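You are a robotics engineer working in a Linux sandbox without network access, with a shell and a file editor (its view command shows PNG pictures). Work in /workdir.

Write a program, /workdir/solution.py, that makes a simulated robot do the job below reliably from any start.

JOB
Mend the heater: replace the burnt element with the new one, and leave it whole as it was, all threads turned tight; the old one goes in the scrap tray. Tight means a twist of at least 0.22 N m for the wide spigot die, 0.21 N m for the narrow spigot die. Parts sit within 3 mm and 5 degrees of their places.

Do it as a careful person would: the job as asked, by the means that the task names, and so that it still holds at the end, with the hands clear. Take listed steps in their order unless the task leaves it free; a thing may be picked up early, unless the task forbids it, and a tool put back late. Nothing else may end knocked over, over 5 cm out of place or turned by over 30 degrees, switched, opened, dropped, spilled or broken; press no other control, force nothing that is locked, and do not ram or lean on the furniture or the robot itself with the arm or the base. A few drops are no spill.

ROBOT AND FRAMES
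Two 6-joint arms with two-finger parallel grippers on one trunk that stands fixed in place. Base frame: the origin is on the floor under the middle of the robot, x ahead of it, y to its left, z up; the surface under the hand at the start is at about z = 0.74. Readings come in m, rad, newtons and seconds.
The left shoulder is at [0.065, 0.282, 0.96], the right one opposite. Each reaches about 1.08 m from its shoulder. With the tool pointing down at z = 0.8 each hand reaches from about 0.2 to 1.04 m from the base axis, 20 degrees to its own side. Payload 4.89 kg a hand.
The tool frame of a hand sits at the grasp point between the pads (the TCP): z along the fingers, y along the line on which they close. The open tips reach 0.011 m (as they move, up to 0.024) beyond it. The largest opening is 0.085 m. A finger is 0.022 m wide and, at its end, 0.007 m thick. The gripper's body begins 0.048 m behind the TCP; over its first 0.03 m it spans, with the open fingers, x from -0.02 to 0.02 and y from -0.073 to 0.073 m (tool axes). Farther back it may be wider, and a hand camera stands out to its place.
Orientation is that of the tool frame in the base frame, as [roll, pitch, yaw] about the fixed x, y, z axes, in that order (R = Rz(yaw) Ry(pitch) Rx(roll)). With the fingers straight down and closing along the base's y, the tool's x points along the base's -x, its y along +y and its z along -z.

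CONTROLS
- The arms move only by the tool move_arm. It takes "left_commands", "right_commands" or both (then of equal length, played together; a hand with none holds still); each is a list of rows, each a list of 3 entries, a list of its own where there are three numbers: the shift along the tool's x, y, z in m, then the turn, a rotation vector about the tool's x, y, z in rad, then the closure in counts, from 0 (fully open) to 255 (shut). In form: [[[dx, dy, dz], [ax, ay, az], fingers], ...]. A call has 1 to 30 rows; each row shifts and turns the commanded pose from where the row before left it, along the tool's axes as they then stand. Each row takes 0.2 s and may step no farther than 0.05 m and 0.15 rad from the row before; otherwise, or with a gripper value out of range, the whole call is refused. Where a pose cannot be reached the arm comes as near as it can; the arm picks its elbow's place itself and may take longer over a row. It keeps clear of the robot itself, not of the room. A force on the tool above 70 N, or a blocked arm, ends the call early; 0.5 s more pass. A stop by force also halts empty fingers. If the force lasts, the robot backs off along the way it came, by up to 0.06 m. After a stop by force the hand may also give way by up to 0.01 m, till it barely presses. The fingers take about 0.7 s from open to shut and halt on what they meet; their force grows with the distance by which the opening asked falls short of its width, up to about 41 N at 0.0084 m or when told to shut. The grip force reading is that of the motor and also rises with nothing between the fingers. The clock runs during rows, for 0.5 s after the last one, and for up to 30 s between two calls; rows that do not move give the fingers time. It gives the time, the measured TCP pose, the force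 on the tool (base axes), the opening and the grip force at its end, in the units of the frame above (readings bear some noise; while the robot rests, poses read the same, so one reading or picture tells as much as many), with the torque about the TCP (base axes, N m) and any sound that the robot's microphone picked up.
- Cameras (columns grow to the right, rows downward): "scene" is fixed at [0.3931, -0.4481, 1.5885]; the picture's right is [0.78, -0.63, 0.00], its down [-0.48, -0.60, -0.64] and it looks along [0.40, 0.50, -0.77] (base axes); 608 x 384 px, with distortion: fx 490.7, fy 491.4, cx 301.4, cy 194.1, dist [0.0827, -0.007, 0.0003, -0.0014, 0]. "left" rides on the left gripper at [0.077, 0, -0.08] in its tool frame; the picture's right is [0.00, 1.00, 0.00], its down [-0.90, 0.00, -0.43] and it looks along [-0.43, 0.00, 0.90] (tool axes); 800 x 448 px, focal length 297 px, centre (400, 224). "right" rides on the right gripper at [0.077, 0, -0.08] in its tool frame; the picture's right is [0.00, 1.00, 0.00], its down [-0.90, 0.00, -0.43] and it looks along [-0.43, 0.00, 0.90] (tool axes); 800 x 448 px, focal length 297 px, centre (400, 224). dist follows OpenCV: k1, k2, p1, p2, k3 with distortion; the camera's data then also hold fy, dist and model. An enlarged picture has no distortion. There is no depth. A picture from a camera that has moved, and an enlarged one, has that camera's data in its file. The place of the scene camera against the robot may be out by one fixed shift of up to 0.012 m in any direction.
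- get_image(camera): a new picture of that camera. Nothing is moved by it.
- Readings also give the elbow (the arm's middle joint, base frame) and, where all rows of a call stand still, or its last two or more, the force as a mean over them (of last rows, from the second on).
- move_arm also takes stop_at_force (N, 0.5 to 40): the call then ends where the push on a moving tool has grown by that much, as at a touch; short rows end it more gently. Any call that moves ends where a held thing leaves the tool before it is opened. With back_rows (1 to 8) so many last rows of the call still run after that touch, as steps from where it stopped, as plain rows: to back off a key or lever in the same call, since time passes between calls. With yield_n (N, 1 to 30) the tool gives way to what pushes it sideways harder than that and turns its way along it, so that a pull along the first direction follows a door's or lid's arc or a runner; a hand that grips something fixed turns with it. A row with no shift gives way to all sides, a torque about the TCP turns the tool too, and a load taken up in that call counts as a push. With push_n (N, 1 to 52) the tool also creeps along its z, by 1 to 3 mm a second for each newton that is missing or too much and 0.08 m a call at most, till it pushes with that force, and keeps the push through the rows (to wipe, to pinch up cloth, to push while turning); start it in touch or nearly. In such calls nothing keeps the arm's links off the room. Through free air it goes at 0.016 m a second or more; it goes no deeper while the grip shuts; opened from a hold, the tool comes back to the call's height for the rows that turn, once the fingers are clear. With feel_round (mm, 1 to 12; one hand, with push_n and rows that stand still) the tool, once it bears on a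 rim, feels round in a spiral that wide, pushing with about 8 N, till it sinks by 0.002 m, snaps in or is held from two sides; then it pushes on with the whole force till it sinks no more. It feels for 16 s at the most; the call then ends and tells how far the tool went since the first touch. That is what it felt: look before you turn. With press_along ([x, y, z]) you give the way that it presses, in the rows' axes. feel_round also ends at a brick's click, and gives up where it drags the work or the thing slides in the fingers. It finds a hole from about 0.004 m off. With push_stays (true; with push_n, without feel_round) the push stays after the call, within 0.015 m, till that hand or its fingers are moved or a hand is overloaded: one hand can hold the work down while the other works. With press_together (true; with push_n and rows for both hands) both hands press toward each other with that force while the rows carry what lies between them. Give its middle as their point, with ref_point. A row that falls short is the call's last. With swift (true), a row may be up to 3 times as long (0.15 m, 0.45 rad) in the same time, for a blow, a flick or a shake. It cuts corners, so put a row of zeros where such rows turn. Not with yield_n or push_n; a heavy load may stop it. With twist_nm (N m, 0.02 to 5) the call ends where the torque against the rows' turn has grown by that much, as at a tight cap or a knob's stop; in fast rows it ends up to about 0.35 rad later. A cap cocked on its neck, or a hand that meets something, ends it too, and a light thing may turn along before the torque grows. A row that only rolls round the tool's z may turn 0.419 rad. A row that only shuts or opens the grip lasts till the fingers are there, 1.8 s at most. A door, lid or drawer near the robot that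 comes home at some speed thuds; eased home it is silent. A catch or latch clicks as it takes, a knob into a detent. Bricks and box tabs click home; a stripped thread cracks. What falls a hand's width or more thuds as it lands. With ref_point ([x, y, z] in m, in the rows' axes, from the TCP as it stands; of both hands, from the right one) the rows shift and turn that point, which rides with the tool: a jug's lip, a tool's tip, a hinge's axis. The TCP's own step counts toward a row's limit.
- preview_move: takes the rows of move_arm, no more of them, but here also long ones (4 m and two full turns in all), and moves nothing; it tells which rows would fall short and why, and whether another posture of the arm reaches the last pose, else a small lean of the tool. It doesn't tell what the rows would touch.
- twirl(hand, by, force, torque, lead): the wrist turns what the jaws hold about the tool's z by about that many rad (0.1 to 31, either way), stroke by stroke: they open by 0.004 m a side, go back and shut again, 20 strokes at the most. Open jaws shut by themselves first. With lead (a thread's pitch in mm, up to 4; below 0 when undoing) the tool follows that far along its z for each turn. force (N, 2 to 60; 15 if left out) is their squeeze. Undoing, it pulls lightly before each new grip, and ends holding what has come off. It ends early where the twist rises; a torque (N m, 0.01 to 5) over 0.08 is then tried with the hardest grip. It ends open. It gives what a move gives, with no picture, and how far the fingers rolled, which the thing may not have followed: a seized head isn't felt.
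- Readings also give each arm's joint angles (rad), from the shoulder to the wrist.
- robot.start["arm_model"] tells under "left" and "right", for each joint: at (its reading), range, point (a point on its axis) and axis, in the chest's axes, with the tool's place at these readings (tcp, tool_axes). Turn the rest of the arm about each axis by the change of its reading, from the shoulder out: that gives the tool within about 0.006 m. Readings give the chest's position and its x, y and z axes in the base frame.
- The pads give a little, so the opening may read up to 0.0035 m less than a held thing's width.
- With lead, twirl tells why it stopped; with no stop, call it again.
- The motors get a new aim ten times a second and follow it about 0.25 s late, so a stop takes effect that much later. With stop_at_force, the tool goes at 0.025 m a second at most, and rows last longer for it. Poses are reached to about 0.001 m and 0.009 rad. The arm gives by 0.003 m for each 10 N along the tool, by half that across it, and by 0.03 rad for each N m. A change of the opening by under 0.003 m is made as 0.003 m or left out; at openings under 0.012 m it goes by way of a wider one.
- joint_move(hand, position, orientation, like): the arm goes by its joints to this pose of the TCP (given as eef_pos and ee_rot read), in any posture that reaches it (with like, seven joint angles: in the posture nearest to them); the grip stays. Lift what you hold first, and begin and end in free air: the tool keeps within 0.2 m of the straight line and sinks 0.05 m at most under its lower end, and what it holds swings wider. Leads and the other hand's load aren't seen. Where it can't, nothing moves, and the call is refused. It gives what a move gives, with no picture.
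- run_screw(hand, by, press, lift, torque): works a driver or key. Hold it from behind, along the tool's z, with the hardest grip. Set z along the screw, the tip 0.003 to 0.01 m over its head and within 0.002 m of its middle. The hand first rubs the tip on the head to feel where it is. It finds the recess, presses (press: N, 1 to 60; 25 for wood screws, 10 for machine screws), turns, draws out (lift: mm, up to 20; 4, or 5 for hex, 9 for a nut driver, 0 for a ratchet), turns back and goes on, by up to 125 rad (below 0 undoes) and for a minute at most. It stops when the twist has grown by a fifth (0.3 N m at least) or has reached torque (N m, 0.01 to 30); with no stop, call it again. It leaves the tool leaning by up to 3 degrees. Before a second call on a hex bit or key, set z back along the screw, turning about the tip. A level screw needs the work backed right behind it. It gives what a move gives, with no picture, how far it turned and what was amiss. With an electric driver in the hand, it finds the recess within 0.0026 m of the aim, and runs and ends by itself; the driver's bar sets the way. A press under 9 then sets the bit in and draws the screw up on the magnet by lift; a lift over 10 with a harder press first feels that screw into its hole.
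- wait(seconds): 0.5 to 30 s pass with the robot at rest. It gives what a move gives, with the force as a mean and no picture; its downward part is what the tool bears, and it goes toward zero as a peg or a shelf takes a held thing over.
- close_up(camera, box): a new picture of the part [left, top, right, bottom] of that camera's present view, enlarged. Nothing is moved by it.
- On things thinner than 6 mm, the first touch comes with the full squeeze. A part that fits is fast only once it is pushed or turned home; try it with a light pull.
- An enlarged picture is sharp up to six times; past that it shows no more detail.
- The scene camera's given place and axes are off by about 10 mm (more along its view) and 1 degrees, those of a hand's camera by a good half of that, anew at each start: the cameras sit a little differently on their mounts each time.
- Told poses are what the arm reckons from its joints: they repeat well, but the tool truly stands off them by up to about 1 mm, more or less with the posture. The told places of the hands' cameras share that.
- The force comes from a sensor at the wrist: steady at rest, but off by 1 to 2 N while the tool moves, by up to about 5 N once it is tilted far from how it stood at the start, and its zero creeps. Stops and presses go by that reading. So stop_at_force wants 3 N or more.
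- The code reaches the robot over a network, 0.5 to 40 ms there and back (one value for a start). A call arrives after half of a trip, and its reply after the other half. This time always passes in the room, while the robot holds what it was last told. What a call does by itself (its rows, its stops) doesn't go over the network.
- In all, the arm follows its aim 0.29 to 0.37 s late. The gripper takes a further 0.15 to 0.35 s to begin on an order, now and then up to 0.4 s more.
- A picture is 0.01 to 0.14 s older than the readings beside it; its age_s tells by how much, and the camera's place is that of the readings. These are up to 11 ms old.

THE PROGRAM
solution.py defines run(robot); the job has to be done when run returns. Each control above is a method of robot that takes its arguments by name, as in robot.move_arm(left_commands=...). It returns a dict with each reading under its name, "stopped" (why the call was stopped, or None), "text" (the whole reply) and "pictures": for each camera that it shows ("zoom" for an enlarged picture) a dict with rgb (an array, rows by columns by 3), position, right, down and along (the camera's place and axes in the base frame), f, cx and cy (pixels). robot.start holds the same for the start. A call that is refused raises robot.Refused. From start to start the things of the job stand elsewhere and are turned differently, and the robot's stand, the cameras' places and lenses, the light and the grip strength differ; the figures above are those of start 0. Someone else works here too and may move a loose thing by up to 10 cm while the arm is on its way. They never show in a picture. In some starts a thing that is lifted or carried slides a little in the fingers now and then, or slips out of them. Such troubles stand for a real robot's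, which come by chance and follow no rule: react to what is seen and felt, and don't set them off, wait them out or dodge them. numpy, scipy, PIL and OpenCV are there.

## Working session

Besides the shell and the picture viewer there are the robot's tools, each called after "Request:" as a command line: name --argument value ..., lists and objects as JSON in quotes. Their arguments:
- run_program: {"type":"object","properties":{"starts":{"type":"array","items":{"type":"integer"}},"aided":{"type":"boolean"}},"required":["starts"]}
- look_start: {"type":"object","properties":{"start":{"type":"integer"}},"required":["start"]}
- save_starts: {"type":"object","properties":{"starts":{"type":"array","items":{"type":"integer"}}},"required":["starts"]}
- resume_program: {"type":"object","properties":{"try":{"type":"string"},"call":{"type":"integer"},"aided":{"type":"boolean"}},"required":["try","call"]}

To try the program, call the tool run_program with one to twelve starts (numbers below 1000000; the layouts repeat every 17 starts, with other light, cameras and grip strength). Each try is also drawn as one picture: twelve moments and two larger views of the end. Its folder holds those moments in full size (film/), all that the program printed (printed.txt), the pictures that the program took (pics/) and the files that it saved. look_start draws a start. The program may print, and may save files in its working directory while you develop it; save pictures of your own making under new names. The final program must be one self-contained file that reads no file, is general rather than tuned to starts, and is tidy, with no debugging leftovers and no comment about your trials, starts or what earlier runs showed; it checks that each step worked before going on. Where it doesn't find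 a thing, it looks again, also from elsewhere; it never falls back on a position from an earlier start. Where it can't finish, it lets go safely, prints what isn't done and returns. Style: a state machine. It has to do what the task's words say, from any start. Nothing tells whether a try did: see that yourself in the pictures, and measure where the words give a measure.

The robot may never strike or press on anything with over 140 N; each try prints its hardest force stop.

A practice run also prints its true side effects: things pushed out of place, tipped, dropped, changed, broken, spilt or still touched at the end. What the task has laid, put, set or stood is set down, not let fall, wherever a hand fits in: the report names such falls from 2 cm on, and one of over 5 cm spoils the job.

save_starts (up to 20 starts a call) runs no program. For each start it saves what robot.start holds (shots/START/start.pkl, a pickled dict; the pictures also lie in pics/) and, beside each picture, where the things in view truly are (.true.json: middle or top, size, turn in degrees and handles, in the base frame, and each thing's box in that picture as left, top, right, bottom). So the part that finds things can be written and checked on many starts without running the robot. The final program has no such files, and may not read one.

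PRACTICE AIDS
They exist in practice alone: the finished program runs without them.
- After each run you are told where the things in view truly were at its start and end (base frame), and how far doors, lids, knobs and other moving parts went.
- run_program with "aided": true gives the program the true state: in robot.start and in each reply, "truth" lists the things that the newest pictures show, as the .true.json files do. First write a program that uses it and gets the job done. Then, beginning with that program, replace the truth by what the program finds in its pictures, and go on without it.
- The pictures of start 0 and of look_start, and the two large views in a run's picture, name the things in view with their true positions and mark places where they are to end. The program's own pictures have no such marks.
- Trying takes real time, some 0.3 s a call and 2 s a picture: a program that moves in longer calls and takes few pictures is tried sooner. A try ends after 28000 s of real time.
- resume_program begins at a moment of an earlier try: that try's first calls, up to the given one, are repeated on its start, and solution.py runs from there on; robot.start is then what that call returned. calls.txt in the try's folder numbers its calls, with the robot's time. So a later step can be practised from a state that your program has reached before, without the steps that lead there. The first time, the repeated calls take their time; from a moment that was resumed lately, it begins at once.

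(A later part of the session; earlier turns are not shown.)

```bash
cd /workdir/dev; cat p3_vision.py
```

```text
# ---------------------------------------------------------------- pictures and fitting

def camera_pose(picture):
    axes = np.stack([picture["right"], picture["down"], picture["along"]], 1)
    return pose(picture["position"], Rotation.from_matrix(axes).as_matrix())


class View:
    """One picture of a hand's camera, with the solids that may stand in its way."""

    def __init__(self, picture, mount_error, hand=()):
        self.rgb = picture["rgb"]
        self.picture = picture  #DEV
        self.told = camera_pose(picture)
        self.camera = self.told @ mount_error
        self.focal = picture["f"]
        self.centre = np.array([picture["cx"], picture["cy"]]) - 0.5
        self.hand, self.blinds = list(hand), list(hand)
        self.smooth = cv2.GaussianBlur(np.sqrt(self.rgb.astype(np.float32) + 8) * 16, (0, 0), 0.8)

    @property
    def eye(self):
        return self.camera[:3, 3]

    def project(self, points, camera=None):
        local = apply(inverse(self.camera if camera is None else camera), points)
        return local[..., :2] / np.maximum(local[..., 2:], 1e-3) * self.focal + self.centre

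    def inside(self, pixels, margin=3):
        h, w = self.rgb.shape[:2]
        return ((pixels > margin) & (pixels < (w - 1 - margin, h - 1 - margin))).all(-1)

    def sample(self, pixels, image=None):
        pixels = np.clip(pixels, -9, 9000).astype(np.float32)
        return cv2.remap(self.smooth if image is None else image, pixels[..., 0], pixels[..., 1],
                         cv2.INTER_LINEAR, borderMode=cv2.BORDER_REPLICATE)

    def colour(self, points):
        """The median colour at those of the points that are in sight, or None."""
        pixels = self.project(points)
        seen = self.inside(pixels) & ~hidden(points, self.eye, self.blinds, 0)
        return np.median(self.sample(pixels[None, seen], self.rgb)[0], 0) if seen.any() else None


class Edges:
    """The edge points of a shape that a view shows, and the picture's edges beside them."""

    def __init__(self, view, shape, T, reach):
        eye = apply(inverse(T), view.eye)
        local = shape.seen_from(eye)
        world = apply(T, local)
        pixels = view.project(world)
        keep = ~hidden(local, eye, shape.solids, -0.4 * MM)
        self.facing = int(keep.sum())
        keep &= view.inside(pixels)
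        keep[keep] = ~hidden(world[keep], view.eye, view.blinds, 1.5 * MM)
        self.view, self.local, self.pixels = view, local[keep], pixels[keep]
        self.count = int(keep.sum())
        self.keep = keep  #DEV
        if self.count == 0:
            return
        world = world[keep]
        along = unit(view.project(world + shape.tangents[keep] @ T[:3, :3].T * 1e-4) - self.pixels)
        self.normals = np.c_[along[:, 1], -along[:, 0]]
        self.scale = view.focal / apply(inverse(view.camera), world)[:, 2]
        self._search(along, reach)

    def _search(self, along, reach):
        span = math.ceil(reach * np.median(self.scale)) + 2
        steps = np.arange(-span - 1, span + 1.25, 0.5)
        line = self.pixels[:, None] + steps[None, :, None] * self.normals[:, None]
        before, middle, after = (self.view.sample(line + k * along[:, None]) for k in (-1.2, 0, 1.2))
        profile = (before + middle + after) / 3
        slope = np.linalg.norm(profile[:, 2:] - profile[:, :-2], axis=2)
        slant = np.linalg.norm(after - before, axis=2)[:, 1:-1] / 2.4
        left, peak, right = slope[:, :-2], slope[:, 1:-1], slope[:, 2:]
        is_peak = (peak >= left) & (peak > right) & (peak > 2.0) & (slant[:, 1:-1] < 0.5 * peak + 1.0)
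        where = steps[2:-2] + 0.25 * (right - left) / np.maximum(2 * peak - left - right, 1e-6) * is_peak
        strength = is_peak * peak ** 2 / (peak ** 2 + 6.0 ** 2)
        near = np.exp(-2.0 * (where / (reach * self.scale[:, None] + 1.5)) ** 2)
        best = (strength * near * peak ** 0.25).argmax(1)
        rows = np.arange(self.count)
        self.found = where[rows, best]
        self.strength = strength[rows, best]

    def support(self):
        """The share of the edges that the picture bears out, in the direction where it is least."""
        hits = self.strength * (np.abs(self.found) < 0.7 + 0.4 * MM * self.scale)
        expected = self.normals.T @ self.normals + 0.5 * np.eye(2)
        return np.linalg.eigvals(np.linalg.solve(expected, self.normals.T * hits @ self.normals)).real.min()

    def misses(self, T, camera):
        """How far the found edges lie from the shape's, in pixels."""
        shift = self.view.project(apply(T, self.local), camera) - self.pixels
        return self.found - (shift * self.normals).sum(1)


class Fit:
    """Fits a shape's pose to the edges in some views, and on request the camera's mount too.

    The spread says how far the pose may be from the guess, as six standard deviations in the
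    shape's own axes. The share says how much of the shape is in sight, the quality how much of
    that the pictures bear out.
    """

    def __init__(self, shape, guess, views, spread, reach=3 * MM, mount_spread=None):
        self.shape, self.guess, self.views = shape, guess, views
        self.spread = np.r_[spread, [] if mount_spread is None else mount_spread]
        self.x = np.zeros(len(self.spread))
        self.mount_guess = inverse(views[0].told) @ views[0].camera
        reaches = []
        while reach > 0.6 * MM:
            reaches.append(reach)
            reach *= 0.7
        for reach in reaches + [0.6 * MM] * 2:
            self._improve(reach)
        self.pose = self._pose(self.x)
        edges = self._edges(0.6 * MM)
        self.quality = sum(e.support() for e in edges) / len(views)
        self.share = sum(e.count / e.facing for e in edges) / len(views)

    def _pose(self, x):
        return self.guess @ nudge(x[:6])

    def _mount(self, x):
        return self.mount_guess @ nudge(x[6:]) if len(x) > 6 else self.mount_guess

    def _edges(self, reach):
        self.mount_error = self._mount(self.x)
        for view in self.views:
            view.camera = view.told @ self.mount_error
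        edges = (Edges(view, self.shape, self._pose(self.x), reach) for view in self.views)
        return [e for e in edges if e.count]

    def _improve(self, reach):
        edges = self._edges(reach)
        if not edges:
            return

        def misses(x):
            T, mount = self._pose(x), self._mount(x)
            return np.concatenate([e.misses(T, e.view.told @ mount) for e in edges])

        scale = np.concatenate([e.scale for e in edges])
        strength = np.concatenate([e.strength for e in edges])
        r = misses(self.x)
        J = np.stack([(r - misses(self.x + 1e-6 * d)) / 1e-6 for d in np.eye(len(self.x))], 1)
        noise, width = 1.0 + 0.5 * MM * scale, 0.4 + 0.35 * reach * scale
        prior, step = self.spread ** -2.0, np.zeros(len(self.x))
        for _ in range(5):
            weight = strength / noise ** 2 / (1 + ((r - J @ step) / width) ** 2) ** 2
            step = np.linalg.solve(J.T @ (J * weight[:, None]) + np.diag(prior),
                                   J.T @ (weight * r) - prior * self.x)
        self.x = self.x + step


def edge_maps(view, xs, ys, z):
    """How strongly the level plane at z shows an edge near each grid point, for 8 directions."""
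    cell = xs[1] - xs[0]
    grid = np.stack([*np.meshgrid(xs, ys), np.full((len(ys), len(xs)), z)], -1)
    pixels = view.project(grid)
    blur = 0.3 * cell * view.focal / np.linalg.norm(view.eye - grid.mean((0, 1)))
    flat = view.sample(pixels, cv2.GaussianBlur(view.smooth, (0, 0), max(blur, 0.3)))
    gx, gy = (cv2.Sobel(flat, cv2.CV_32F, *d) / 4 for d in ((1, 0), (0, 1)))
    slopes = [np.linalg.norm(gy * math.cos(a) - gx * math.sin(a), axis=2) for a in np.arange(8) * math.pi / 8]
    maps = []
    for k in range(8):
        clear = np.maximum(slopes[k] - 1.2 * slopes[(k + 4) % 8], 0) ** 2
        near = cv2.dilate(clear / (clear + 12.0 ** 2), np.ones((3, 3)))
        maps.append(np.where(view.inside(pixels), near - 0.6 * cv2.blur(near, (13, 13)), 0.1).astype(np.float32))
    return maps


def search(view, shape, centre, radius, yaws, cell=2 * MM):
    """The likeliest poses of a shape that lies level near the centre, with a yaw in this range."""
    middle = shape.points.mean(0) * (1, 1, 0)
    keep = np.abs(shape.tangents[:, 2]) < 0.99
    for side in (X, Y, -X, -Y):
        eye = middle + Z + 0.3 * side
        keep &= ~hidden(shape.seen_from(eye), eye, shape.solids, -0.4 * MM)
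    chosen = np.random.default_rng(0).permutation(np.flatnonzero(keep))[:90]
    points, tangents = shape.seen_from(middle + Z)[chosen] - middle, shape.tangents[chosen]
    size = np.linalg.norm(points[:, :2], axis=1).max()
    pad, n = math.ceil(size / cell) + 1, math.ceil(radius / cell)
    xs, ys = (c + np.arange(-n - pad, n + pad + 1) * cell for c in centre[:2])
    levels = np.round(points[:, 2] / (3 * MM))
    maps = {k: edge_maps(view, xs, ys, centre[2] + points[levels == k, 2].mean()) for k in set(levels)}
    best, best_yaw = np.full((2, 2 * n + 1, 2 * n + 1), -1e9, np.float32)
    for yaw in np.linspace(*yaws, 1 + math.ceil((yaws[1] - yaws[0]) * size / (2.5 * cell))):
        spots, ways = points @ rot(Z, yaw).T, tangents @ rot(Z, yaw).T
        sight = spots + centre - view.eye
        ways = ways - sight * ways[:, 2:] / sight[:, 2:]
        ways = np.round(np.arctan2(ways[:, 1], ways[:, 0]) * 8 / math.pi).astype(int) % 8
        spots = np.round(spots / cell).astype(int) + pad
        score = sum(maps[k][w][j:j + 2 * n + 1, i:i + 2 * n + 1] for k, w, (i, j, _) in zip(levels, ways, spots))
        best_yaw[score > best] = yaw
        best = np.maximum(best, score)
    peaks = np.argwhere((best == cv2.dilate(best, np.ones((5, 5)))) & (best > 0.2 * len(points)))
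    return [flat_pose(xs[i + pad], ys[j + pad], centre[2], float(best_yaw[j, i])) @ pose(-middle)
            for j, i in sorted(peaks, key=lambda p: -best[tuple(p)])[:60]]
```

```bash
cd /workdir/dev; cat p4_arm.py
```

```text
# ---------------------------------------------------------------- an arm

def lean_and_yaw(T):
    """Splits a tool's orientation into its lean from straight down and its yaw before leaning."""
    lean = swing(-Z, T[:3, 2])
    return lean, heading(rot(lean, -1) @ T[:3, :3] @ DOWN)


def even_steps(count):
    """Fractions of a way, with a soft start and end, no step of which exceeds 1 / count."""
    speeds = np.ones(max(1, math.ceil(count))) if count <= 1 else np.r_[0.5, np.ones(math.ceil(count - 1)), 0.5]
    return np.cumsum(speeds) / speeds.sum()


class Arm:
    def __init__(self, robot, side):
        self.robot, self.side = robot, side
        start, model = robot.start, robot.start["arm_model"][side]
        chest = pose(start["chest position"], np.array(start["chest axes"]).T)
        self.home = np.array(model["at"])
        self.limits = np.array(model["range"])
        self.pivots = apply(chest, model["point"])
        self.axes = np.array(model["axis"]) @ chest[:3, :3].T
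        self.home_tool = chest @ pose(model["tcp"], np.array(model["tool_axes"]).T)
        self.wrist_sense = np.sign(self.axes[-1] @ self.home_tool[:3, 2])
        self.rest = pose((0.52, math.copysign(0.36, self.pivots[0, 1]), 1.03), DOWN)
        self.read(start)
        self.closure = 0
        self.first_picture = start["pictures"][side]
        self.mount = inverse(self.tool) @ camera_pose(self.first_picture)
        self.mount_error = np.eye(4)
        self.heater_level = None
        self.held = None
        self.grip = None

    def read(self, reply):
        def get(name):
            return np.array(reply[f"{self.side}_{name}"], float)

        self.tool = pose(get("eef_pos"), Rotation.from_euler("xyz", get("ee_rot")).as_matrix())
        self.force, self.torque = get("contact_force"), get("ft_torque")
        self.gap, self.wrist = float(get("finger_gap")), get("joint angles")[-1]
        self.text = reply["text"]

    @property
    def position(self):
        return self.tool[:3, 3]

    # -- reach

    def joints_for(self, goal):
        """The joint angles for a tool pose, or None where it is out of comfortable reach."""
        q = self.home.copy()
        for _ in range(40):
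            T, lines = np.eye(4), []
            for pivot, axis, angle in zip(self.pivots, self.axes, q - self.home):
                lines.append(np.r_[apply(T, pivot), T[:3, :3] @ axis])
                T = T @ turned(np.eye(4), rot(axis, angle), pivot)
            T, lines = T @ self.home_tool, np.array(lines)
            miss = np.r_[goal[:3, 3] - T[:3, 3], rotvec(goal[:3, :3] @ T[:3, :3].T)]
            if np.linalg.norm(miss) < 1e-4:
                q[-1] = wrap(q[-1])
                spare = np.minimum(q - self.limits[:, 0], self.limits[:, 1] - q)
                return q if (spare[self.axes.any(1)] > 0.11).all() else None
            J = np.c_[np.cross(lines[:, 3:], T[:3, 3] - lines[:, :3]), lines[:, 3:]].T
            step = J.T @ np.linalg.solve(J @ J.T + 1e-5 * np.eye(6), miss)
            q += step / max(1.0, np.abs(step[:-1]).max() / 0.4)
        return None

    def reaches(self, *goals):
        return all(self.joints_for(goal) is not None for goal in goals)

    def way_to(self, start, goal, wrist, wrist_then):
        """The poses between two poses as a function of the fraction, and the angle turned."""
        (lean, yaw), (lean_then, yaw_then) = lean_and_yaw(start), lean_and_yaw(goal)
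        by_wrist = -self.wrist_sense * (wrist_then - wrist)
        turn = by_wrist + wrap(yaw_then - yaw - by_wrist)

        def between(s):
            R = rot(lean + s * (lean_then - lean), 1) @ rot(Z, yaw + s * turn) @ DOWN
            return pose(start[:3, 3] + s * (goal[:3, 3] - start[:3, 3]), R)

        return between, abs(turn) + np.linalg.norm(lean_then - lean)

    def path_through(self, stops):
        """Poses a row apart from the tool's pose through the stops, or None if one is out of reach."""
        step, turn_step = (0.025, 0.12) if self.held else (0.045, 0.145)
        path, wrist = [self.tool], self.wrist
        for stop in stops:
            joints = self.joints_for(stop)
            if joints is None:
                return None
            between, angle = self.way_to(path[-1], stop, wrist, joints[-1])
            count = max(np.linalg.norm(stop[:3, 3] - path[-1][:3, 3]) / step, angle / turn_step)
            if count > 0.01:
                path += [between(s) for s in even_steps(count)]
            wrist = joints[-1]
        return path

    def body(self, gap=None):
        return hand_shape(round((self.gap if gap is None else gap) / MM))

    def outline(self):
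        """Points of the hand and of what it holds, in the tool frame."""
        points = self.body().points[::2]
        if self.held:
            points = np.vstack([points, apply(self.grip, self.held.outline)])
        return points

    # -- moves

    def send(self, steps, **options):
        """Plays rows, given as 6-vectors. Returns whether the robot ended them early."""
        rows = [[[float(v) for v in s[:3]], [float(v) for v in s[3:]], self.closure] for s in steps]
        for first in range(0, len(rows), 30):
            reply = self.robot.move_arm(**{f"{self.side}_commands": rows[first:first + 30]}, **options)
            self.read(reply)
            if self.held and self.gap < self.held.width / 2:
                name, self.held = self.held.name, None
                raise Trouble(f"the {name} has slipped out of the fingers")
            if reply["stopped"]:
                return True
        return False

    def follow(self, path):
        if self.send([offset(a, b) for a, b in zip(path, path[1:])] + [np.zeros(6)]):
            raise Trouble(f"the {self.side} hand was stopped on its way")
        if np.linalg.norm(self.position - path[-1][:3, 3]) > 0.012:
            raise Trouble(f"the {self.side} hand has not arrived")

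    def line_to(self, goal, step):
        """Rows for a short straight way."""
        miss = offset(self.tool, goal)
        count = max(np.linalg.norm(miss[:3]) / step, np.linalg.norm(miss[3:]) / (4 * step))
        path = [self.tool] + [self.tool @ nudge(miss * s) for s in even_steps(count)]
        return [offset(a, b) for a, b in zip(path, path[1:])]

    def settle(self, goal):
        """Brings the tool exactly to a pose close by."""
        for _ in range(3):
            miss = offset(self.tool, goal)
            if np.linalg.norm(miss[:3]) < 0.25 * MM and np.linalg.norm(miss[3:]) < 0.003:
                return
            self.send(self.line_to(goal, 0.012))

    def shift(self, vector, step=0.012, **options):
        count = math.ceil(np.linalg.norm(vector) / step)
        return self.send([np.r_[self.tool[:3, :3].T @ vector / count, 0, 0, 0]] * count, **options)

    def lower(self, height, slowly):
        """Lowers the tool to a height, the last stretch slowly. Returns whether it met something."""
        drop = self.position[2] - height
        slowly = min(slowly, drop)
        steps = []
        for way, step in ((drop - slowly, 4.5 * MM), (slowly, 1.2 * MM)):
            count = max(0, math.ceil(way / step))
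            steps += [np.r_[-self.tool[2, :3] * way / count, 0, 0, 0] for _ in range(count)]
        return self.send(steps, stop_at_force=4)

    def bear_down(self, force, zero, until=None):
        """Presses down step by step till the force is reached or the named sound is heard."""
        for _ in range(14):
            missing = force - (self.force[2] - zero)
            if missing < 1.5:
                break
            self.shift(-Z * min(missing * 0.45 * MM, 4 * MM), step=2 * MM)
            if until and until in self.text:
                return True
        return until is None and self.force[2] - zero > force - 3

    def room_to_roll(self, direction):
        """How far the wrist can still roll about the tool's z in this direction."""
        return self.limits[-1, 1] - 0.1 - direction * self.wrist_sense * self.wrist

    def roll(self, angle, pitch=0.0, step=0.41, **options):
        count = max(1, math.ceil(abs(angle) / step))
        return self.send([np.array([0, 0, pitch / (2 * math.pi), 0, 0, 1]) * angle / count] * count, **options)

    def set_gap(self, gap):
        closure = round(float(np.interp(gap, GAPS, CLOSURES)))
        if closure != self.closure:
            self.closure = closure
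            self.send([np.zeros(6)])

    def let_go(self):
        self.held = None
        self.set_gap(self.gap + 0.011)

    # -- pictures

    def picture(self, points=None):
        """A view of the hand's camera; with points, enlarged to show just them."""
        if points is None:
            picture = self.robot.get_image(camera=self.side)["pictures"][self.side]
        else:
            picture = self.robot.close_up(camera=self.side, box=self.frame_for(points))["pictures"]["zoom"]
        return self.view_of(picture)

    def view_of(self, picture):
        return View(picture, self.mount_error, self.body().solids_at(self.tool)[:6])

    def frame_for(self, points):
        plain = self.first_picture
        size = np.array(plain["rgb"].shape[1::-1], float)
        local = apply(inverse(self.tool @ self.mount @ self.mount_error), points)
        pixels = local[:, :2] / np.maximum(local[:, 2:], 0.02) * plain["f"] + (plain["cx"], plain["cy"])
        low, high = np.clip(pixels.min(0), 0, size), np.clip(pixels.max(0), 0, size)
        frame = size * np.clip(((high - low + 36) / size).max(), 0.25, 1.0)
        corner = np.clip((low + high - frame) / 2, 0, size - frame)
        return [round(v) for v in (*corner, *(corner + frame))]
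```

```bash
cd /workdir/dev; cat p5_bench.py
```

```text
# ---------------------------------------------------------------- the things on the bench

TABLE_LEVEL = 0.74
BOARD_THICKNESS = 10 * MM
FIXTURE_HEIGHT = 30 * MM
BOARD = np.array([(-368, -175), (372, 155)]) * MM
STUD_TOP = 34 * MM
TRAY_FLOOR = 4 * MM
CARRY_HEIGHT = 35 * MM
FINGER_PLAY = 13 * MM

ANY_YAW = (-math.pi, math.pi)

# How far a pose may be from its guess: x, y, z in m and the turns about them in rad.
LEVEL = (6e-3, 6e-3, 0.7e-3, 2e-3, 2e-3, 0.1)
ROUGH = (8e-3, 8e-3, 5e-3, 0.015, 0.015, 0.1)
ASKEW = (6e-3, 6e-3, 6e-3, 0.1, 0.1, 0.1)
IN_FIXTURE = (2e-3, 2e-3, 1e-5, 1e-4, 1e-4, 0.02)
ON_SEAT = (1e-3, 1e-3, 3e-3, 0.01, 0.02, 0.02)
IN_GRIP = (0.5e-3, 0.5e-3, 0.3e-3, 4e-3, 4e-3, 0.01)
SLID = (4e-3, 1e-3, 4e-3, 0.02, 0.1, 0.03)
MOUNT = (6e-3, 6e-3, 6e-3, 0.012, 0.012, 0.012)

GOOD_FIT = 0.42


def is_orange(r, g, b):
    return r > 1.08 * g and g > 1.3 * b


def is_red(r, g, b):
    return r > 1.35 * max(g, b) and g < 1.5 * b


def is_dark(r, g, b):
    return max(r, g, b) < 130


def is_brown(r, g, b):
    return r > 1.3 * b and b < 130


def is_pale(r, g, b):
    return min(r, g, b) > 90 and r < 1.5 * b


def is_plain(r, g, b):
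    return r < 1.6 * b


def patch(x, y, z):
    """Nine points of a level face that spans these half lengths, at this height, in mm."""
    return np.array([(i * x, j * y, z) for i in (-1, 0, 1) for j in (-1, 0, 1)]) * MM


class Thing:
    """Something that can be found by its shape and by the colour of a patch on it."""

    def __init__(self, name, shape, face, colour_test, yaws=ANY_YAW):
        self.name, self.shape, self.face, self.colour_test, self.yaws = name, shape, face, colour_test, yaws
        self.pose = None

    def looks_right(self, view, T):
        colour = view.colour(apply(T, self.face))
        self.colour = colour  #DEV
        return colour is None or self.colour_test(*colour)

    def corners(self):
        return apply(self.pose, self.shape.corners)


class Part(Thing):
    """A part of the heater.

    It is gripped across its y at grip_x, where it has the given width, with the fingertips
    tip_level above its underside. Lengths are given in mm.
    """

    def __init__(self, name, shape, face, colour_test, side, seat, width, tip_level, grip_x=0, yaws=ANY_YAW):
        super().__init__(name, shape, face, colour_test, yaws)
        self.side = side
        self.seat = pose(np.array(seat) * MM)
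        self.width, self.tip_level, self.grip_x = width * MM, tip_level * MM, grip_x * MM
        self.outline = np.vstack([shape.corners, shape.points[::4]])
        self.threaded = yaws == (0, 0)
        self.mounted = self.fastened = True
        self.finished = False

    def grasps(self):
        """Tool poses for holding it, in its own frame, the best first."""
        leans = (0,) if self.threaded else (0, 10, -10, 20, -20)
        yaws = (0, 45, -45, 90, -90, 135, -135, 180) if self.threaded else (180, 0)
        for lean, yaw in np.radians(list(itertools.product(leans, yaws))):
            R = rot(Z, yaw) @ rot(Y, lean) @ DOWN
            tip = np.array([self.grip_x, 0, self.tip_level + 11 * MM * abs(math.sin(lean))])
            yield pose(tip - R[:, 2] * tip_reach(self.width), R)


class Bench:
    """What is known of the things and where they are."""

    def __init__(self, arms):
        self.arms = arms
        self.wide = Part("wide die", die_shape(20), patch(9, 9, 30), is_orange, "left",
                         seat=(0, 0, 24), width=40, tip_level=12, yaws=(0, 0))
        self.narrow = Part("narrow die", die_shape(15), patch(6, 6, 30), is_dark, "left",
                           seat=(STUD_PITCH, 0, 24), width=30, tip_level=12, yaws=(0, 0))
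        self.shield = Part("heat shield", shield_shape(), patch(10, 15, 22), is_plain, "right",
                           seat=(-68, 0, 7.5), width=56, tip_level=8.5)
        self.plate = Part("flat plate", plate_shape(), patch(30, 12, 10) + X * 0.01, is_plain, "left",
                          seat=(0, 0, 14), width=48.4, tip_level=2, grip_x=20)
        self.burnt, self.new = (
            Part(name, element_shape(), patch(4, 12, 22), test, "right", seat=(-68, 0, 6), width=40, tip_level=10)
            for name, test in (("burnt element", is_brown), ("new element", is_pale)))
        self.new.mounted = False
        self.stack = [self.new, self.plate, self.shield, self.wide, self.narrow]
        self.parts = [self.burnt] + self.stack
        self.tray = Thing("scrap tray", tray_shape(), patch(85, 30, 4), is_red, (0, math.pi))
        self.leaflet = Thing("leaflet", leaflet_shape(), patch(0, 200, 5), is_plain)
        self.heater = Thing("heater", None, patch(9, 9, 54), is_orange)
        self.grooved = grooved_shape()
        self.fixture = Shape().prism(box(-112, 80, -38, 38), -30, 9)
        self.update_heater()

    def update_heater(self, T=None):
        """Brings the heater's shape, and the poses of the parts on it, up to date."""
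        heater = self.heater
        heater.pose = heater.pose if T is None else T
        heater.shape = Shape().join(self.grooved, np.eye(4))
        for part in self.parts:
            if part.mounted:
                heater.shape.join(part.shape, part.seat)
                part.pose = None if heater.pose is None else self.seat_of(part)

    def seat_of(self, part):
        T = self.heater.pose @ part.seat
        return pose(T[:3, 3]) if part.threaded else T

    @property
    def mat_level(self):
        return self.heater.pose[2, 3] - FIXTURE_HEIGHT

    def rise_from(self, T):
        """How far a part must rise from this pose to be carried."""
        level = self.mat_level + CARRY_HEIGHT
        if T[2, 3] > self.heater.pose[2, 3]:
            level = self.heater.pose[2, 3] + STUD_TOP + 6 * MM
        return max(level - T[2, 3], 0.012)

    def solids(self, but=()):
        """The solids of all things whose places are known, apart from those named and those held."""
        held = [arm.held for arm in self.arms]
        solids = [s for thing in self.parts + [self.tray, self.leaflet]
                  if thing.pose is not None and thing not in but and thing not in held
                  for s in thing.shape.solids_at(thing.pose)]
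        if self.heater.pose is not None and self.heater not in but:
            solids += self.grooved.solids_at(self.heater.pose) + self.fixture.solids_at(self.heater.pose)
        return solids

    # -- measuring

    def set_blinds(self, view, thing):
        but = [thing, self.heater] + [p for p in self.parts if p.mounted and thing is self.heater]
        view.blinds = view.hand + self.solids(but)
        for arm in self.arms:
            if arm.held not in (None, thing):
                view.blinds += arm.held.shape.solids_at(arm.tool @ arm.grip)

    def fit(self, view, thing, *tries, reach=4 * MM):
        """Fits a thing from (guess, spread) pairs; a later pair wins only if it fits clearly better."""
        self.set_blinds(view, thing)
        best = None
        for guess, spread in tries:
            fit = Fit(thing.shape, guess, [view], spread, reach)
            note_fit(view, thing, guess, spread, fit)  #DEV
            if best is None or fit.quality > best.quality + 0.08:
                best = fit
            if best.quality > 0.85:
                break
        best.good = best.quality > GOOD_FIT and best.share > 0.3 and thing.looks_right(view, best.pose)
        return best

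    def fit_lying(self, view, thing, guess, level):
        """Fits a thing that lies either flat at this level or askew."""
        flat = flat_pose(*guess[:2, 3], level, heading(guess))
        return self.fit(view, thing, (flat, LEVEL), (guess, ASKEW), reach=5 * MM)

    def spot(self, view, thing, centre, radius, spread=None):
        """The best fit of a thing anywhere within a radius of the centre, or None."""
        self.set_blinds(view, thing)
        guesses = [T for T in search(view, thing.shape, np.array(centre), radius, thing.yaws)
                   if view.colour(apply(T, thing.face)) is not None and thing.looks_right(view, T)]
        fits = [self.fit(view, thing, (T, spread), reach=5 * MM) if spread else self.fit_lying(view, thing, T, centre[2])
                for T in guesses[:5]]
        return max((f for f in fits if f.good and f.share > 0.45), key=lambda f: f.quality, default=None)

    # -- planning

    def obstacles_for(self, arm):
        other = next(a for a in self.arms if a is not arm)
        return self.solids() + other.body().solids_at(other.tool)

    def travel(self, arm, goal):
        """Moves the tool to a pose by a short way that keeps well clear of everything."""
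        solids, outline = self.obstacles_for(arm), arm.outline()

        def room(T):
            return clearance(apply(T, outline), solids)

        least = min(4 * MM, room(arm.tool), room(goal)) - 1 * MM
        best, best_cost = None, math.inf
        for length, stops in sorted(routes(arm.tool, goal), key=lambda route: route[0]):
            path = arm.path_through(stops) if length < best_cost else None
            if path is None:
                continue
            poses = [a @ nudge(offset(a, b) * s) for a, b in zip(path, path[1:]) for s in (1 / 3, 2 / 3, 1)]
            rooms = np.array([room(T) for T in poses] + [1.0])
            cost = length + 2.0 * np.maximum(0.016 - rooms, 0).sum()
            if rooms.min() > least and cost < best_cost:
                best, best_cost = path, cost
        if best is None:
            raise Trouble(f"the {arm.side} hand has no clear way")
        arm.follow(best)

    def vantage(self, arm, T, target):
        """The pose, or one drawn back towards the arm's shoulder, that is clear and within reach."""
        back = unit((arm.pivots[0] - target) * (1, 1, 0))
        solids, outline = self.obstacles_for(arm), arm.outline()
        for shift, lean in ((0, 0), (20, 0), (40, 0), (40, 10), (40, 20), (40, 30), (40, 40)):
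            drawn = moved(turned(T, rot(np.cross(Z, back), math.radians(lean)), target), back * shift * MM)
            if clearance(apply(drawn, outline), solids) > 0.012 and arm.reaches(drawn):
                return drawn
        return None

    def can_work(self, arm, part, place, grasp):
        """Whether the open hand fits round the part at this place, and can rise from there."""
        tool, rise = place @ grasp, self.rise_from(place)
        solids = self.solids(but=[part])
        points = apply(tool, arm.body(part.width + FINGER_PLAY).points)
        tall = self.solids(but=self.parts + [self.tray, self.heater])
        return (clearance(points, solids) > 0.5 * MM and clearance(points, tall) > 0.012
                and arm.reaches(tool, moved(tool, Z * rise)))

    def free_spots(self, part):
        """Poses for the part on the bare mat, the handiest first."""
        solids = self.solids(but=[part])
        yaws = (0,) if part.threaded else heading(part.pose) + np.radians((0, 90, -90))
        spots = []
        for x, y in itertools.product(np.arange(-0.30, 0.27, 0.015), np.arange(-0.12, 0.135, 0.015)):
            place = apply(self.heater.pose, (x, y, -FIXTURE_HEIGHT))
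            for k, yaw in enumerate(yaws):
                cost = np.linalg.norm(place - part.pose[:3, 3]) + 0.3 * place[0] + 0.1 * k
                spots.append((cost, flat_pose(*place, yaw)))
        for _, T in sorted(spots, key=lambda spot: spot[0]):
            points = apply(T, part.outline)
            on_board = apply(inverse(self.heater.pose), points)[:, :2]
            if ((on_board > BOARD[0] + 0.02) & (on_board < BOARD[1] - 0.02)).all() and clearance(points, solids) > 0.035:
                yield T

    def tray_spots(self):
        tray = self.tray.pose
        for yaw in (0, math.pi):
            yield flat_pose(*tray[:3, 3] + Z * TRAY_FLOOR, heading(tray) + yaw) @ pose(-X * 0.072)


def routes(start, goal):
    """Ways from pose to pose, as their lengths and stops: straight, or up, across and down."""
    top = max(start[2, 3], goal[2, 3])
    ways = [[goal]]
    for rise in (0, 0.012, 0.025, 0.045, 0.075, 0.12):
        up, over = (moved(T, Z * (top + rise - T[2, 3])) for T in (start, goal))
        near_up, near_over = moved(up, -X * 0.1), moved(over, -X * 0.1)
        ways += [[up, over, goal], [up, goal], [over, goal], [up, near_up, near_over, over, goal]]
    for stops in ways:
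        places = np.array([T[:3, 3] for T in [start] + stops])
        yield np.linalg.norm(np.diff(places, axis=0), axis=1).sum(), stops
```

```bash
cd /workdir/dev; cat p6_job.py
```

```text
# ---------------------------------------------------------------- the job

THREAD_PITCH = 1.25 * MM
THREAD_LENGTH = 6 * MM
TIGHT_TWIST = 0.33
HOLD_DOWN_FORCE = 38
CLIP_FORCE = 52
MOST_TROUBLES = 24

State = enum.Enum("State", "SURVEY CALIBRATE TAKE_STOCK CHOOSE PLAN SIGHT AIM FIND TAKE UNSCREW UNCLIP LIFT "
                           "SET_DOWN SEAT SCREW CLIP VERIFY CHECK RECOVER GIVE_UP END")
Goal = enum.Enum("Goal", "MAT TRAY HEATER")


class Job:
    """The state machine. Each state is a method that returns the next state or raises Trouble.

    One part at a time is taken to a goal: the mat, the scrap tray or its seat on the heater.
    """

    def __init__(self, robot):
        self.left, self.right = self.arms = [Arm(robot, "left"), Arm(robot, "right")]
        self.bench = Bench(self.arms)
        self.arm = self.right
        self.part = self.goal = self.grasp = self.place = None
        self.sighted = False
        self.troubles = 0

    def run(self, state=State.SURVEY):
        while state is not State.END:
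            note_state(self, state)  #DEV
            try:
                state = getattr(self, state.name.lower())()
            except (Trouble, self.arm.robot.Refused) as trouble:
                print(f"{state.name}: {trouble}")
                self.troubles += 1
                state = State.RECOVER if self.troubles < MOST_TROUBLES else State.GIVE_UP

    # -- helpers

    def other(self, arm):
        return self.left if arm is self.right else self.right

    def send_to_rest(self, arm):
        if np.linalg.norm(arm.position - arm.rest[:3, 3]) > 0.03:
            self.bench.travel(arm, arm.rest)

    def go(self, arm, goal):
        self.send_to_rest(self.other(arm))
        self.bench.travel(arm, goal)

    def look_from(self, arm, tool, target, points=None):
        """Takes a picture from this tool pose or, if that cannot be had, from one drawn back."""
        self.send_to_rest(self.other(arm))
        tool = self.bench.vantage(arm, tool, target)
        if tool is None:
            raise Trouble(f"the {arm.side} hand cannot get a view")
        self.bench.travel(arm, tool)
        return arm.picture(points)

    def measure_heater(self, arm, view):
        bench = self.bench
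        guess = flat_pose(*bench.heater.pose[:2, 3], arm.heater_level, heading(bench.heater.pose))
        fit = bench.fit(view, bench.heater, (guess, IN_FIXTURE), reach=3 * MM)
        if fit.quality < GOOD_FIT:
            bench.set_blinds(view, bench.heater)
            fit = bench.spot(view, bench.heater, guess[:3, 3], 0.03, IN_FIXTURE)
        if fit is None:
            raise Trouble("the heater does not look as it should")
        bench.update_heater(fit.pose)

    def hunt(self, thing, near=None):
        """Looks for a loose thing, first near a point, then all over the bench."""
        bench = self.bench
        thing.pose = None
        spots = [] if near is None else [(near, 0), (near, 90), (near, -90)]
        for yaw in (0, 90):
            spots += [(apply(bench.heater.pose, (x, y, 0)), yaw) for x, y in (
                (-0.25, -0.03), (-0.25, -0.17), (0, 0.1), (0.25, -0.03), (-0.25, 0.14), (0.25, 0.14), (0, -0.12))]
        for spot, yaw in spots:
            spot = np.array([*spot[:2], bench.mat_level])
            arm = min(self.arms, key=lambda a: np.linalg.norm(a.pivots[0] - spot) - 0.1 * (a is self.arm))
            try:
                view = self.look_from(arm, pose(spot + Z * 0.19, rot(Z, math.radians(yaw)) @ DOWN), spot)
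            except Trouble:
                continue
            fit = bench.spot(view, thing, spot, 0.22)
            if fit:
                thing.pose = fit.pose
                return
        raise Trouble(f"the {thing.name} is not to be found")

    # -- getting to know the bench

    def survey(self):
        bench = self.bench
        level = TABLE_LEVEL + BOARD_THICKNESS + FIXTURE_HEIGHT
        for arm, view in self.overviews():
            fit = bench.spot(view, bench.heater, (0.75, 0, level), 0.4, ROUGH)
            if fit is None:
                continue
            centre = fit.pose[:3, 3]
            over = pose((centre[0] - 0.08, centre[1], 1.06), DOWN)
            view = self.look_from(self.right, over, centre, apply(fit.pose, bench.heater.shape.corners * 1.3))
            fit = bench.spot(view, bench.heater, (*centre[:2], level), 0.04, ROUGH)
            if fit:
                bench.update_heater(flat_pose(*fit.pose[:2, 3], level, heading(fit.pose)))
                self.find_leaflet()
                return State.CALIBRATE
        raise Trouble("the heater is not to be found")

    def overviews(self):
        for arm in self.arms[::-1]:
            yield arm, arm.picture()
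        for arm, x, y in ((self.right, 0.65, -0.1), (self.left, 0.72, 0.15), (self.right, 0.5, 0), (self.right, 0.7, -0.3)):
            self.go(arm, pose((x, y, 1.08), rot(Y, -0.2) @ DOWN))
            yield arm, arm.picture()

    def find_leaflet(self):
        """The leaflet stands behind the board, where the hands must keep off it."""
        bench, arm = self.bench, self.right
        leaflet = bench.leaflet
        back = heading(bench.heater.pose) - math.pi / 2
        leaflet.yaws = (back - 0.14, back + 0.14)
        foot = apply(bench.heater.pose, (0, BOARD[0, 1] - 0.015, -FIXTURE_HEIGHT - BOARD_THICKNESS))
        arm.set_gap(0)
        for aside in (-0.04, 0.04, -0.12):
            eye = np.array([foot[0] - 0.24, foot[1] + aside, 1.05])
            self.go(arm, pose(eye, rot(Y, -0.55) @ DOWN))
            fit = bench.spot(arm.picture(), leaflet, foot, 0.1, ROUGH)
            if fit:
                leaflet.pose = flat_pose(*fit.pose[:2, 3], foot[2], heading(fit.pose))
                return
        leaflet.pose = flat_pose(*foot, back)

    def calibrate(self):
        """Finds how each hand's camera really sits, from views of the heater and a touch on it."""
        for arm in self.arms[::-1]:
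            if arm.heater_level is None:
                self.calibrate_arm(arm)
        return State.TAKE_STOCK

    def calibrate_arm(self, arm):
        bench, heater = self.bench, self.bench.heater
        arm.set_gap(0.085)
        views, sightings = [], []
        for along, yaw in ((0, 90), (-0.045, 0), (0.045, 0), (0, -90)):
            target = apply(heater.pose, (along, 0, 0.03))
            tool = pose(target + Z * 0.095, rot(Z, math.radians(yaw)) @ DOWN)
            view = self.look_from(arm, tool, target, heater.corners())
            fit = bench.spot(view, heater, heater.pose[:3, 3], 0.03, ROUGH)
            if fit:
                views.append(view)
                sightings.append(view.project(apply(fit.pose, heater.shape.corners)))
        if len(views) < 3:
            raise Trouble(f"the {arm.side} camera does not make out the heater")
        T, _ = reconcile(heater, views, sightings)
        bench.update_heater(T)
        level = self.feel_heater_level(arm)
        bench.update_heater(moved(T, Z * (level - T[2, 3])))
        T, mount_error = reconcile(heater, views, sightings)
        for view in views:
            view.camera = view.told @ mount_error
        fit = Fit(heater.shape, T, views, IN_FIXTURE, 2 * MM, MOUNT)
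        note_calibration(arm, views, heater, fit)  #DEV
        if fit.quality < GOOD_FIT:
            raise Trouble(f"the views of the {arm.side} camera disagree")
        arm.mount_error, arm.heater_level = fit.mount_error, level
        bench.update_heater(fit.pose)

    def feel_heater_level(self, arm):
        part = self.bench.shield if arm is self.right else self.bench.narrow
        expected = self.fingertips_on(arm, part)
        arm.bear_down(7, self.touch(arm, expected))
        level = self.bench.heater.pose[2, 3] + arm.position[2] - expected[2, 3]
        arm.shift(Z * 0.02)
        return level

    def fingertips_on(self, arm, part):
        """The tool pose that puts the shut fingertips on the middle of a part's top."""
        top = apply(part.pose, Z * part.shape.corners[:, 2].max())
        return pose(top + Z * tip_reach(0), DOWN)

    def touch(self, arm, tool):
        """Comes down with shut fingers till they bear near this pose. Returns the force's zero."""
        if arm.closure < CLOSURES[0]:
            arm.shift(Z * max(tool[2, 3] + 0.014 - arm.position[2], 1e-4))
            arm.set_gap(0)
        self.bench.travel(arm, moved(tool, Z * 0.014))
        arm.settle(moved(tool, Z * 0.014))
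        zero = arm.force[2]
        if not arm.lower(tool[2, 3] - 0.012, 0.024):
            raise Trouble(f"the {arm.side} hand has felt nothing")
        return zero

    def take_stock(self):
        for thing in (self.bench.tray, self.bench.new):
            if thing.pose is None:
                self.hunt(thing)
        return State.CHOOSE

    # -- choosing a move

    def choose(self):
        bench = self.bench
        to_do = [part for part in bench.parts if not part.finished]
        in_the_way = [part for part in to_do if part.mounted]
        if not to_do:
            return State.CHECK
        self.part = in_the_way[-1] if in_the_way else to_do[0]
        self.goal = Goal.TRAY if self.part is bench.burnt else Goal.MAT if in_the_way else Goal.HEATER
        self.sighted = False
        return State.FIND if self.part.pose is None else State.PLAN

    def places(self):
        if self.goal is Goal.HEATER:
            return [self.bench.seat_of(self.part)]
        if self.goal is Goal.TRAY:
            return list(self.bench.tray_spots())
        return list(itertools.islice(self.bench.free_spots(self.part), 12))

    def plan(self):
        """Chooses a hand, a grasp and a place that all go together."""
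        bench, part = self.bench, self.part
        places = self.places()
        for arm in sorted(self.arms, key=lambda a: a.side != part.side):
            for grasp in part.grasps():
                if not bench.can_work(arm, part, part.pose, grasp):
                    continue
                for place in places:
                    if bench.can_work(arm, part, place, grasp):
                        self.sighted &= arm is self.arm
                        self.arm, self.grasp, self.place = arm, grasp, place
                        return State.AIM if self.sighted or self.goal is Goal.MAT else State.SIGHT
        raise Trouble(f"no hand can take the {part.name} to the {self.goal.name.lower()}")

    def sight(self):
        """Looks at the place with the hand still empty, from where it will let the part down."""
        bench, arm = self.bench, self.arm
        target = self.place[:3, 3]
        arm.set_gap(0.085)
        if self.goal is Goal.HEATER:
            tool = moved(self.place @ self.grasp, Z * (bench.rise_from(self.place) + 0.02))
            self.measure_heater(arm, self.look_from(arm, tool, target, bench.heater.corners()))
        else:
            target = bench.tray.pose[:3, 3]
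            view = self.look_from(arm, pose(target + Z * 0.15, DOWN), target)
            fit = bench.spot(view, bench.tray, target, 0.14)
            if fit:
                bench.tray.pose = fit.pose
            else:
                self.hunt(bench.tray, target)
        self.sighted = True
        return State.PLAN

    # -- taking a part

    def aim(self):
        bench, arm, part = self.bench, self.arm, self.part
        arm.set_gap(part.width + FINGER_PLAY)
        tool, target = moved(part.pose @ self.grasp, Z * 0.05), part.pose[:3, 3]
        if part.mounted:
            self.measure_heater(arm, self.look_from(arm, tool, target, bench.heater.corners()))
            return State.TAKE
        view = self.look_from(arm, tool, target, part.corners())
        fit = bench.fit_lying(view, part, part.pose, bench.mat_level)
        if not fit.good:
            return State.FIND
        part.pose = fit.pose
        return State.TAKE if bench.can_work(arm, part, part.pose, self.grasp) else State.PLAN

    def find(self):
        part = self.part
        self.hunt(part, None if part.pose is None else part.pose[:3, 3])
        return State.CHOOSE if part.mounted or self.goal is not Goal.HEATER else State.PLAN

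    def take(self):
        bench, arm, part = self.bench, self.arm, self.part
        tool = part.pose @ self.grasp
        over = moved(tool, Z * (part.shape.corners[:, 2].max() - part.tip_level + 0.008))
        bench.travel(arm, over)
        arm.settle(over)
        if arm.lower(tool[2, 3], 0.004) and arm.position[2] > tool[2, 3] + 3 * MM:
            raise Trouble(f"the fingers have met something above the {part.name}")
        arm.settle(tool)
        self.zero = arm.force[2]
        arm.set_gap(0)
        if abs(arm.gap - part.width) > 4 * MM:
            raise Trouble(f"the fingers have not got the {part.name}")
        if not part.mounted:
            fit = bench.fit_lying(arm.picture(part.corners()), part, part.pose, bench.mat_level)
            if not fit.good or np.linalg.norm(offset(part.pose, fit.pose)[:3]) > 5 * MM:
                raise Trouble(f"the {part.name} does not sit right in the fingers")
            part.pose = fit.pose
        arm.grip = inverse(arm.tool) @ part.pose
        if part.mounted and part.threaded:
            return State.UNSCREW
        return State.UNCLIP if part.mounted and part is bench.shield else State.LIFT

    def stroke_back(self, direction, axis, gap):
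        """Opens, winds the wrist back for a stroke in this direction, and grips again."""
        arm = self.arm
        arm.set_gap(self.part.width + 0.01)
        arm.roll(-direction * arm.room_to_roll(-direction))
        arm.settle(pose((*axis[:2], arm.position[2]), rot(Z, lean_and_yaw(arm.tool)[1]) @ DOWN))
        self.zero = arm.force[2]
        arm.set_gap(gap)

    def comes_free(self):
        """Tries a light pull; if more than the part's own weight hangs on, gives way again."""
        arm = self.arm
        arm.shift(Z * 3.5 * MM, step=1.5 * MM)
        if self.zero - arm.force[2] < 3.6:
            return True
        arm.shift(-Z * 3.5 * MM, step=1.5 * MM)
        return False

    def unscrew(self):
        arm, part = self.arm, self.part
        turns = 0
        for _ in range(9):
            stroke = arm.room_to_roll(-1)
            if arm.roll(-stroke, THREAD_PITCH):
                raise Trouble(f"the {part.name} does not turn")
            turns += stroke / (2 * math.pi)
            if (turns * THREAD_PITCH > THREAD_LENGTH or not part.fastened) and self.comes_free():
                return State.LIFT
            self.stroke_back(-1, part.pose[:3, 3], 0)
        raise Trouble(f"the {part.name} does not come off its thread")

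    def unclip(self):
        """One hand holds the heater down beside the shield while the other pulls the shield off."""
        bench, arm, helper = self.bench, self.arm, self.other(self.arm)
        slant = bench.heater.pose[:3, :3] @ rot(Y, math.radians(35)) @ rot(Z, math.pi) @ DOWN
        edge = apply(bench.heater.pose, (-0.014, 0, 0.024))
        hold = pose(edge - slant @ (0.011, 0, tip_reach(0)), slant)
        helper.bear_down(HOLD_DOWN_FORCE, self.touch(helper, hold))
        for _ in range(16):
            arm.shift(Z * 2 * MM, step=1 * MM)
            note('pull', arm.position, arm.force, arm.gap, arm.text)  #DEV
            risen = arm.position[2] - (self.part.pose @ self.grasp)[2, 3]
            if risen > 7 * MM and self.zero - arm.force[2] < 3:
                break
        else:
            raise Trouble("the heat shield does not come off")
        helper.shift(Z * 0.04, step=8 * MM)
        self.send_to_rest(helper)
        return State.LIFT

    def lift(self):
        bench, arm, part = self.bench, self.arm, self.part
        if not self.comes_free():
            raise Trouble(f"the {part.name} is stuck")
        arm.held, part.mounted, part.fastened = part, False, False
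        bench.update_heater()
        arm.shift(Z * max(bench.rise_from(part.pose) - (arm.tool @ arm.grip)[2, 3] + part.pose[2, 3], 1e-3), step=8 * MM)
        return State.SEAT if self.goal is Goal.HEATER else State.SET_DOWN

    # -- putting a part

    def carry_over(self, place):
        """Brings the part over a place, and sees how it sits in the fingers by now."""
        bench, arm, part = self.bench, self.arm, self.part
        over = moved(place, Z * bench.rise_from(place))
        bench.travel(arm, over @ inverse(arm.grip))
        guess = arm.tool @ arm.grip
        view = arm.picture(apply(guess, part.shape.corners))
        fit = bench.fit(view, part, (guess, IN_GRIP), (guess, SLID), reach=3 * MM)
        if fit.good:
            arm.grip = inverse(arm.tool) @ fit.pose
        arm.settle(over @ inverse(arm.grip))
        return fit.good

    def let_go(self, place):
        arm = self.arm
        self.part.pose = place
        arm.let_go()
        arm.shift(Z * (self.part.shape.corners[:, 2].max() - self.part.tip_level + 0.01))

    def set_down(self):
        arm = self.arm
        self.carry_over(self.place)
        height = (self.place @ inverse(arm.grip))[2, 3]
        if not arm.lower(height - 0.012, 0.018):
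            raise Trouble(f"the {self.part.name} has met no ground")
        if arm.position[2] > height + 3.5 * MM:
            raise Trouble(f"something lies under the {self.part.name}")
        self.let_go(arm.tool @ arm.grip)
        return State.VERIFY

    def seat(self):
        bench, arm, part = self.bench, self.arm, self.part
        place = bench.seat_of(part)
        if not self.carry_over(place):
            raise Trouble(f"the {part.name} has shifted in the fingers")
        height = (place @ inverse(arm.grip))[2, 3] + (THREAD_LENGTH if part.threaded else 0)
        arm.lower(height - 3 * MM, 0.03)
        note('seat', (arm.position[2] - height) / MM, arm.force, arm.text)  #DEV
        if arm.position[2] > height + 1.8 * MM:
            raise Trouble(f"the {part.name} does not go onto its seat")
        arm.held, part.mounted = None, True
        bench.update_heater()
        if part.threaded:
            return State.SCREW
        self.let_go(place)
        return State.CLIP if part is bench.shield else State.VERIFY

    def screw(self):
        """Runs the die down with a light grip, then tightens it by small steps with a hard one."""
        arm, part = self.arm, self.part
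        axis, light = part.pose[:3, 3], part.width - 2.5 * MM
        arm.shift(-Z * 1 * MM)
        for _ in range(9):
            stopped = arm.roll(arm.room_to_roll(1), THREAD_PITCH, twist_nm=0.15)
            note('screw', arm.position, arm.force, arm.torque, arm.wrist, arm.text)  #DEV
            if stopped:
                break
            self.stroke_back(1, axis, light)
        else:
            raise Trouble(f"the {part.name} does not take its thread")
        part.fastened = True
        arm.set_gap(part.width + 0.01)
        arm.roll(min(arm.room_to_roll(1) - 1.5, -0.01))
        arm.settle(pose((*axis[:2], arm.position[2]), rot(Z, lean_and_yaw(arm.tool)[1]) @ DOWN))
        zero = arm.torque[2]
        arm.set_gap(0)
        for _ in range(60):
            twist = arm.torque[2] - zero
            note('tighten', arm.wrist, twist, arm.text)  #DEV
            if twist > TIGHT_TWIST:
                self.let_go(part.pose)
                return State.VERIFY
            arm.roll(0.02 if twist < 0.1 else 0.008)
        raise Trouble(f"the {part.name} does not get tight")

    def clip(self):
        arm = self.arm
        tool = self.fingertips_on(arm, self.part)
        tool[:3, :3] = rot(Z, lean_and_yaw(arm.tool)[1]) @ DOWN
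        snapped = arm.bear_down(CLIP_FORCE, self.touch(arm, tool), until="snap")
        note('clip', snapped, arm.position, arm.force, arm.text)  #DEV
        arm.shift(Z * 0.04, step=8 * MM)
        if not snapped:
            raise Trouble("the heat shield has not snapped home")
        self.part.fastened = True
        return State.VERIFY

    def verify(self):
        bench, arm, part = self.bench, self.arm, self.part
        if arm.gap < part.width:
            arm.set_gap(part.width + FINGER_PLAY)
        grasp = self.grasp if not part.threaded else inverse(part.pose) @ pose((part.pose @ self.grasp)[:3, 3], arm.tool[:3, :3])
        view = self.look_from(arm, moved(part.pose @ grasp, Z * 0.05), part.pose[:3, 3], part.corners())
        if self.goal is Goal.HEATER:
            fit = bench.fit(view, part, (part.pose, ON_SEAT))
            miss = offset(part.pose, fit.pose)
            if not fit.good or np.linalg.norm(miss[:3]) > 2.5 * MM or np.linalg.norm(miss[3:]) > 0.035:
                raise Trouble(f"the {part.name} does not sit on its seat")
        else:
            fit = bench.fit_lying(view, part, part.pose, self.place[2, 3])
            if not fit.good:
                return State.FIND
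            part.pose = fit.pose
        part.finished = self.goal is not Goal.MAT
        return State.CHOOSE

    # -- ending

    def check(self):
        for arm in self.arms:
            self.send_to_rest(arm)
        print("The heater is mended.")
        return State.END

    def recover(self):
        raise SystemExit('trouble')  #DEV

    def give_up(self):
        return State.END


def reconcile(thing, views, sightings):
    """The thing's pose at its known level, and the camera's mount error, that explain the sightings."""
    spread = np.array((0.02, 0.02, 1e-5, 1e-5, 1e-5, 0.1) + MOUNT)

    def misses(x):
        corners = apply(thing.pose @ nudge(x[:6] * spread[:6]), thing.shape.corners)
        mount_error = nudge(x[6:] * spread[6:])
        return np.concatenate([(view.project(corners, view.told @ mount_error) - seen).ravel() / 10
                               for view, seen in zip(views, sightings)] + [x])

    x = least_squares(misses, np.zeros(12)).x * spread
    return thing.pose @ nudge(x[:6]), nudge(x[6:])


def run(robot):
    Job(robot).run()
```

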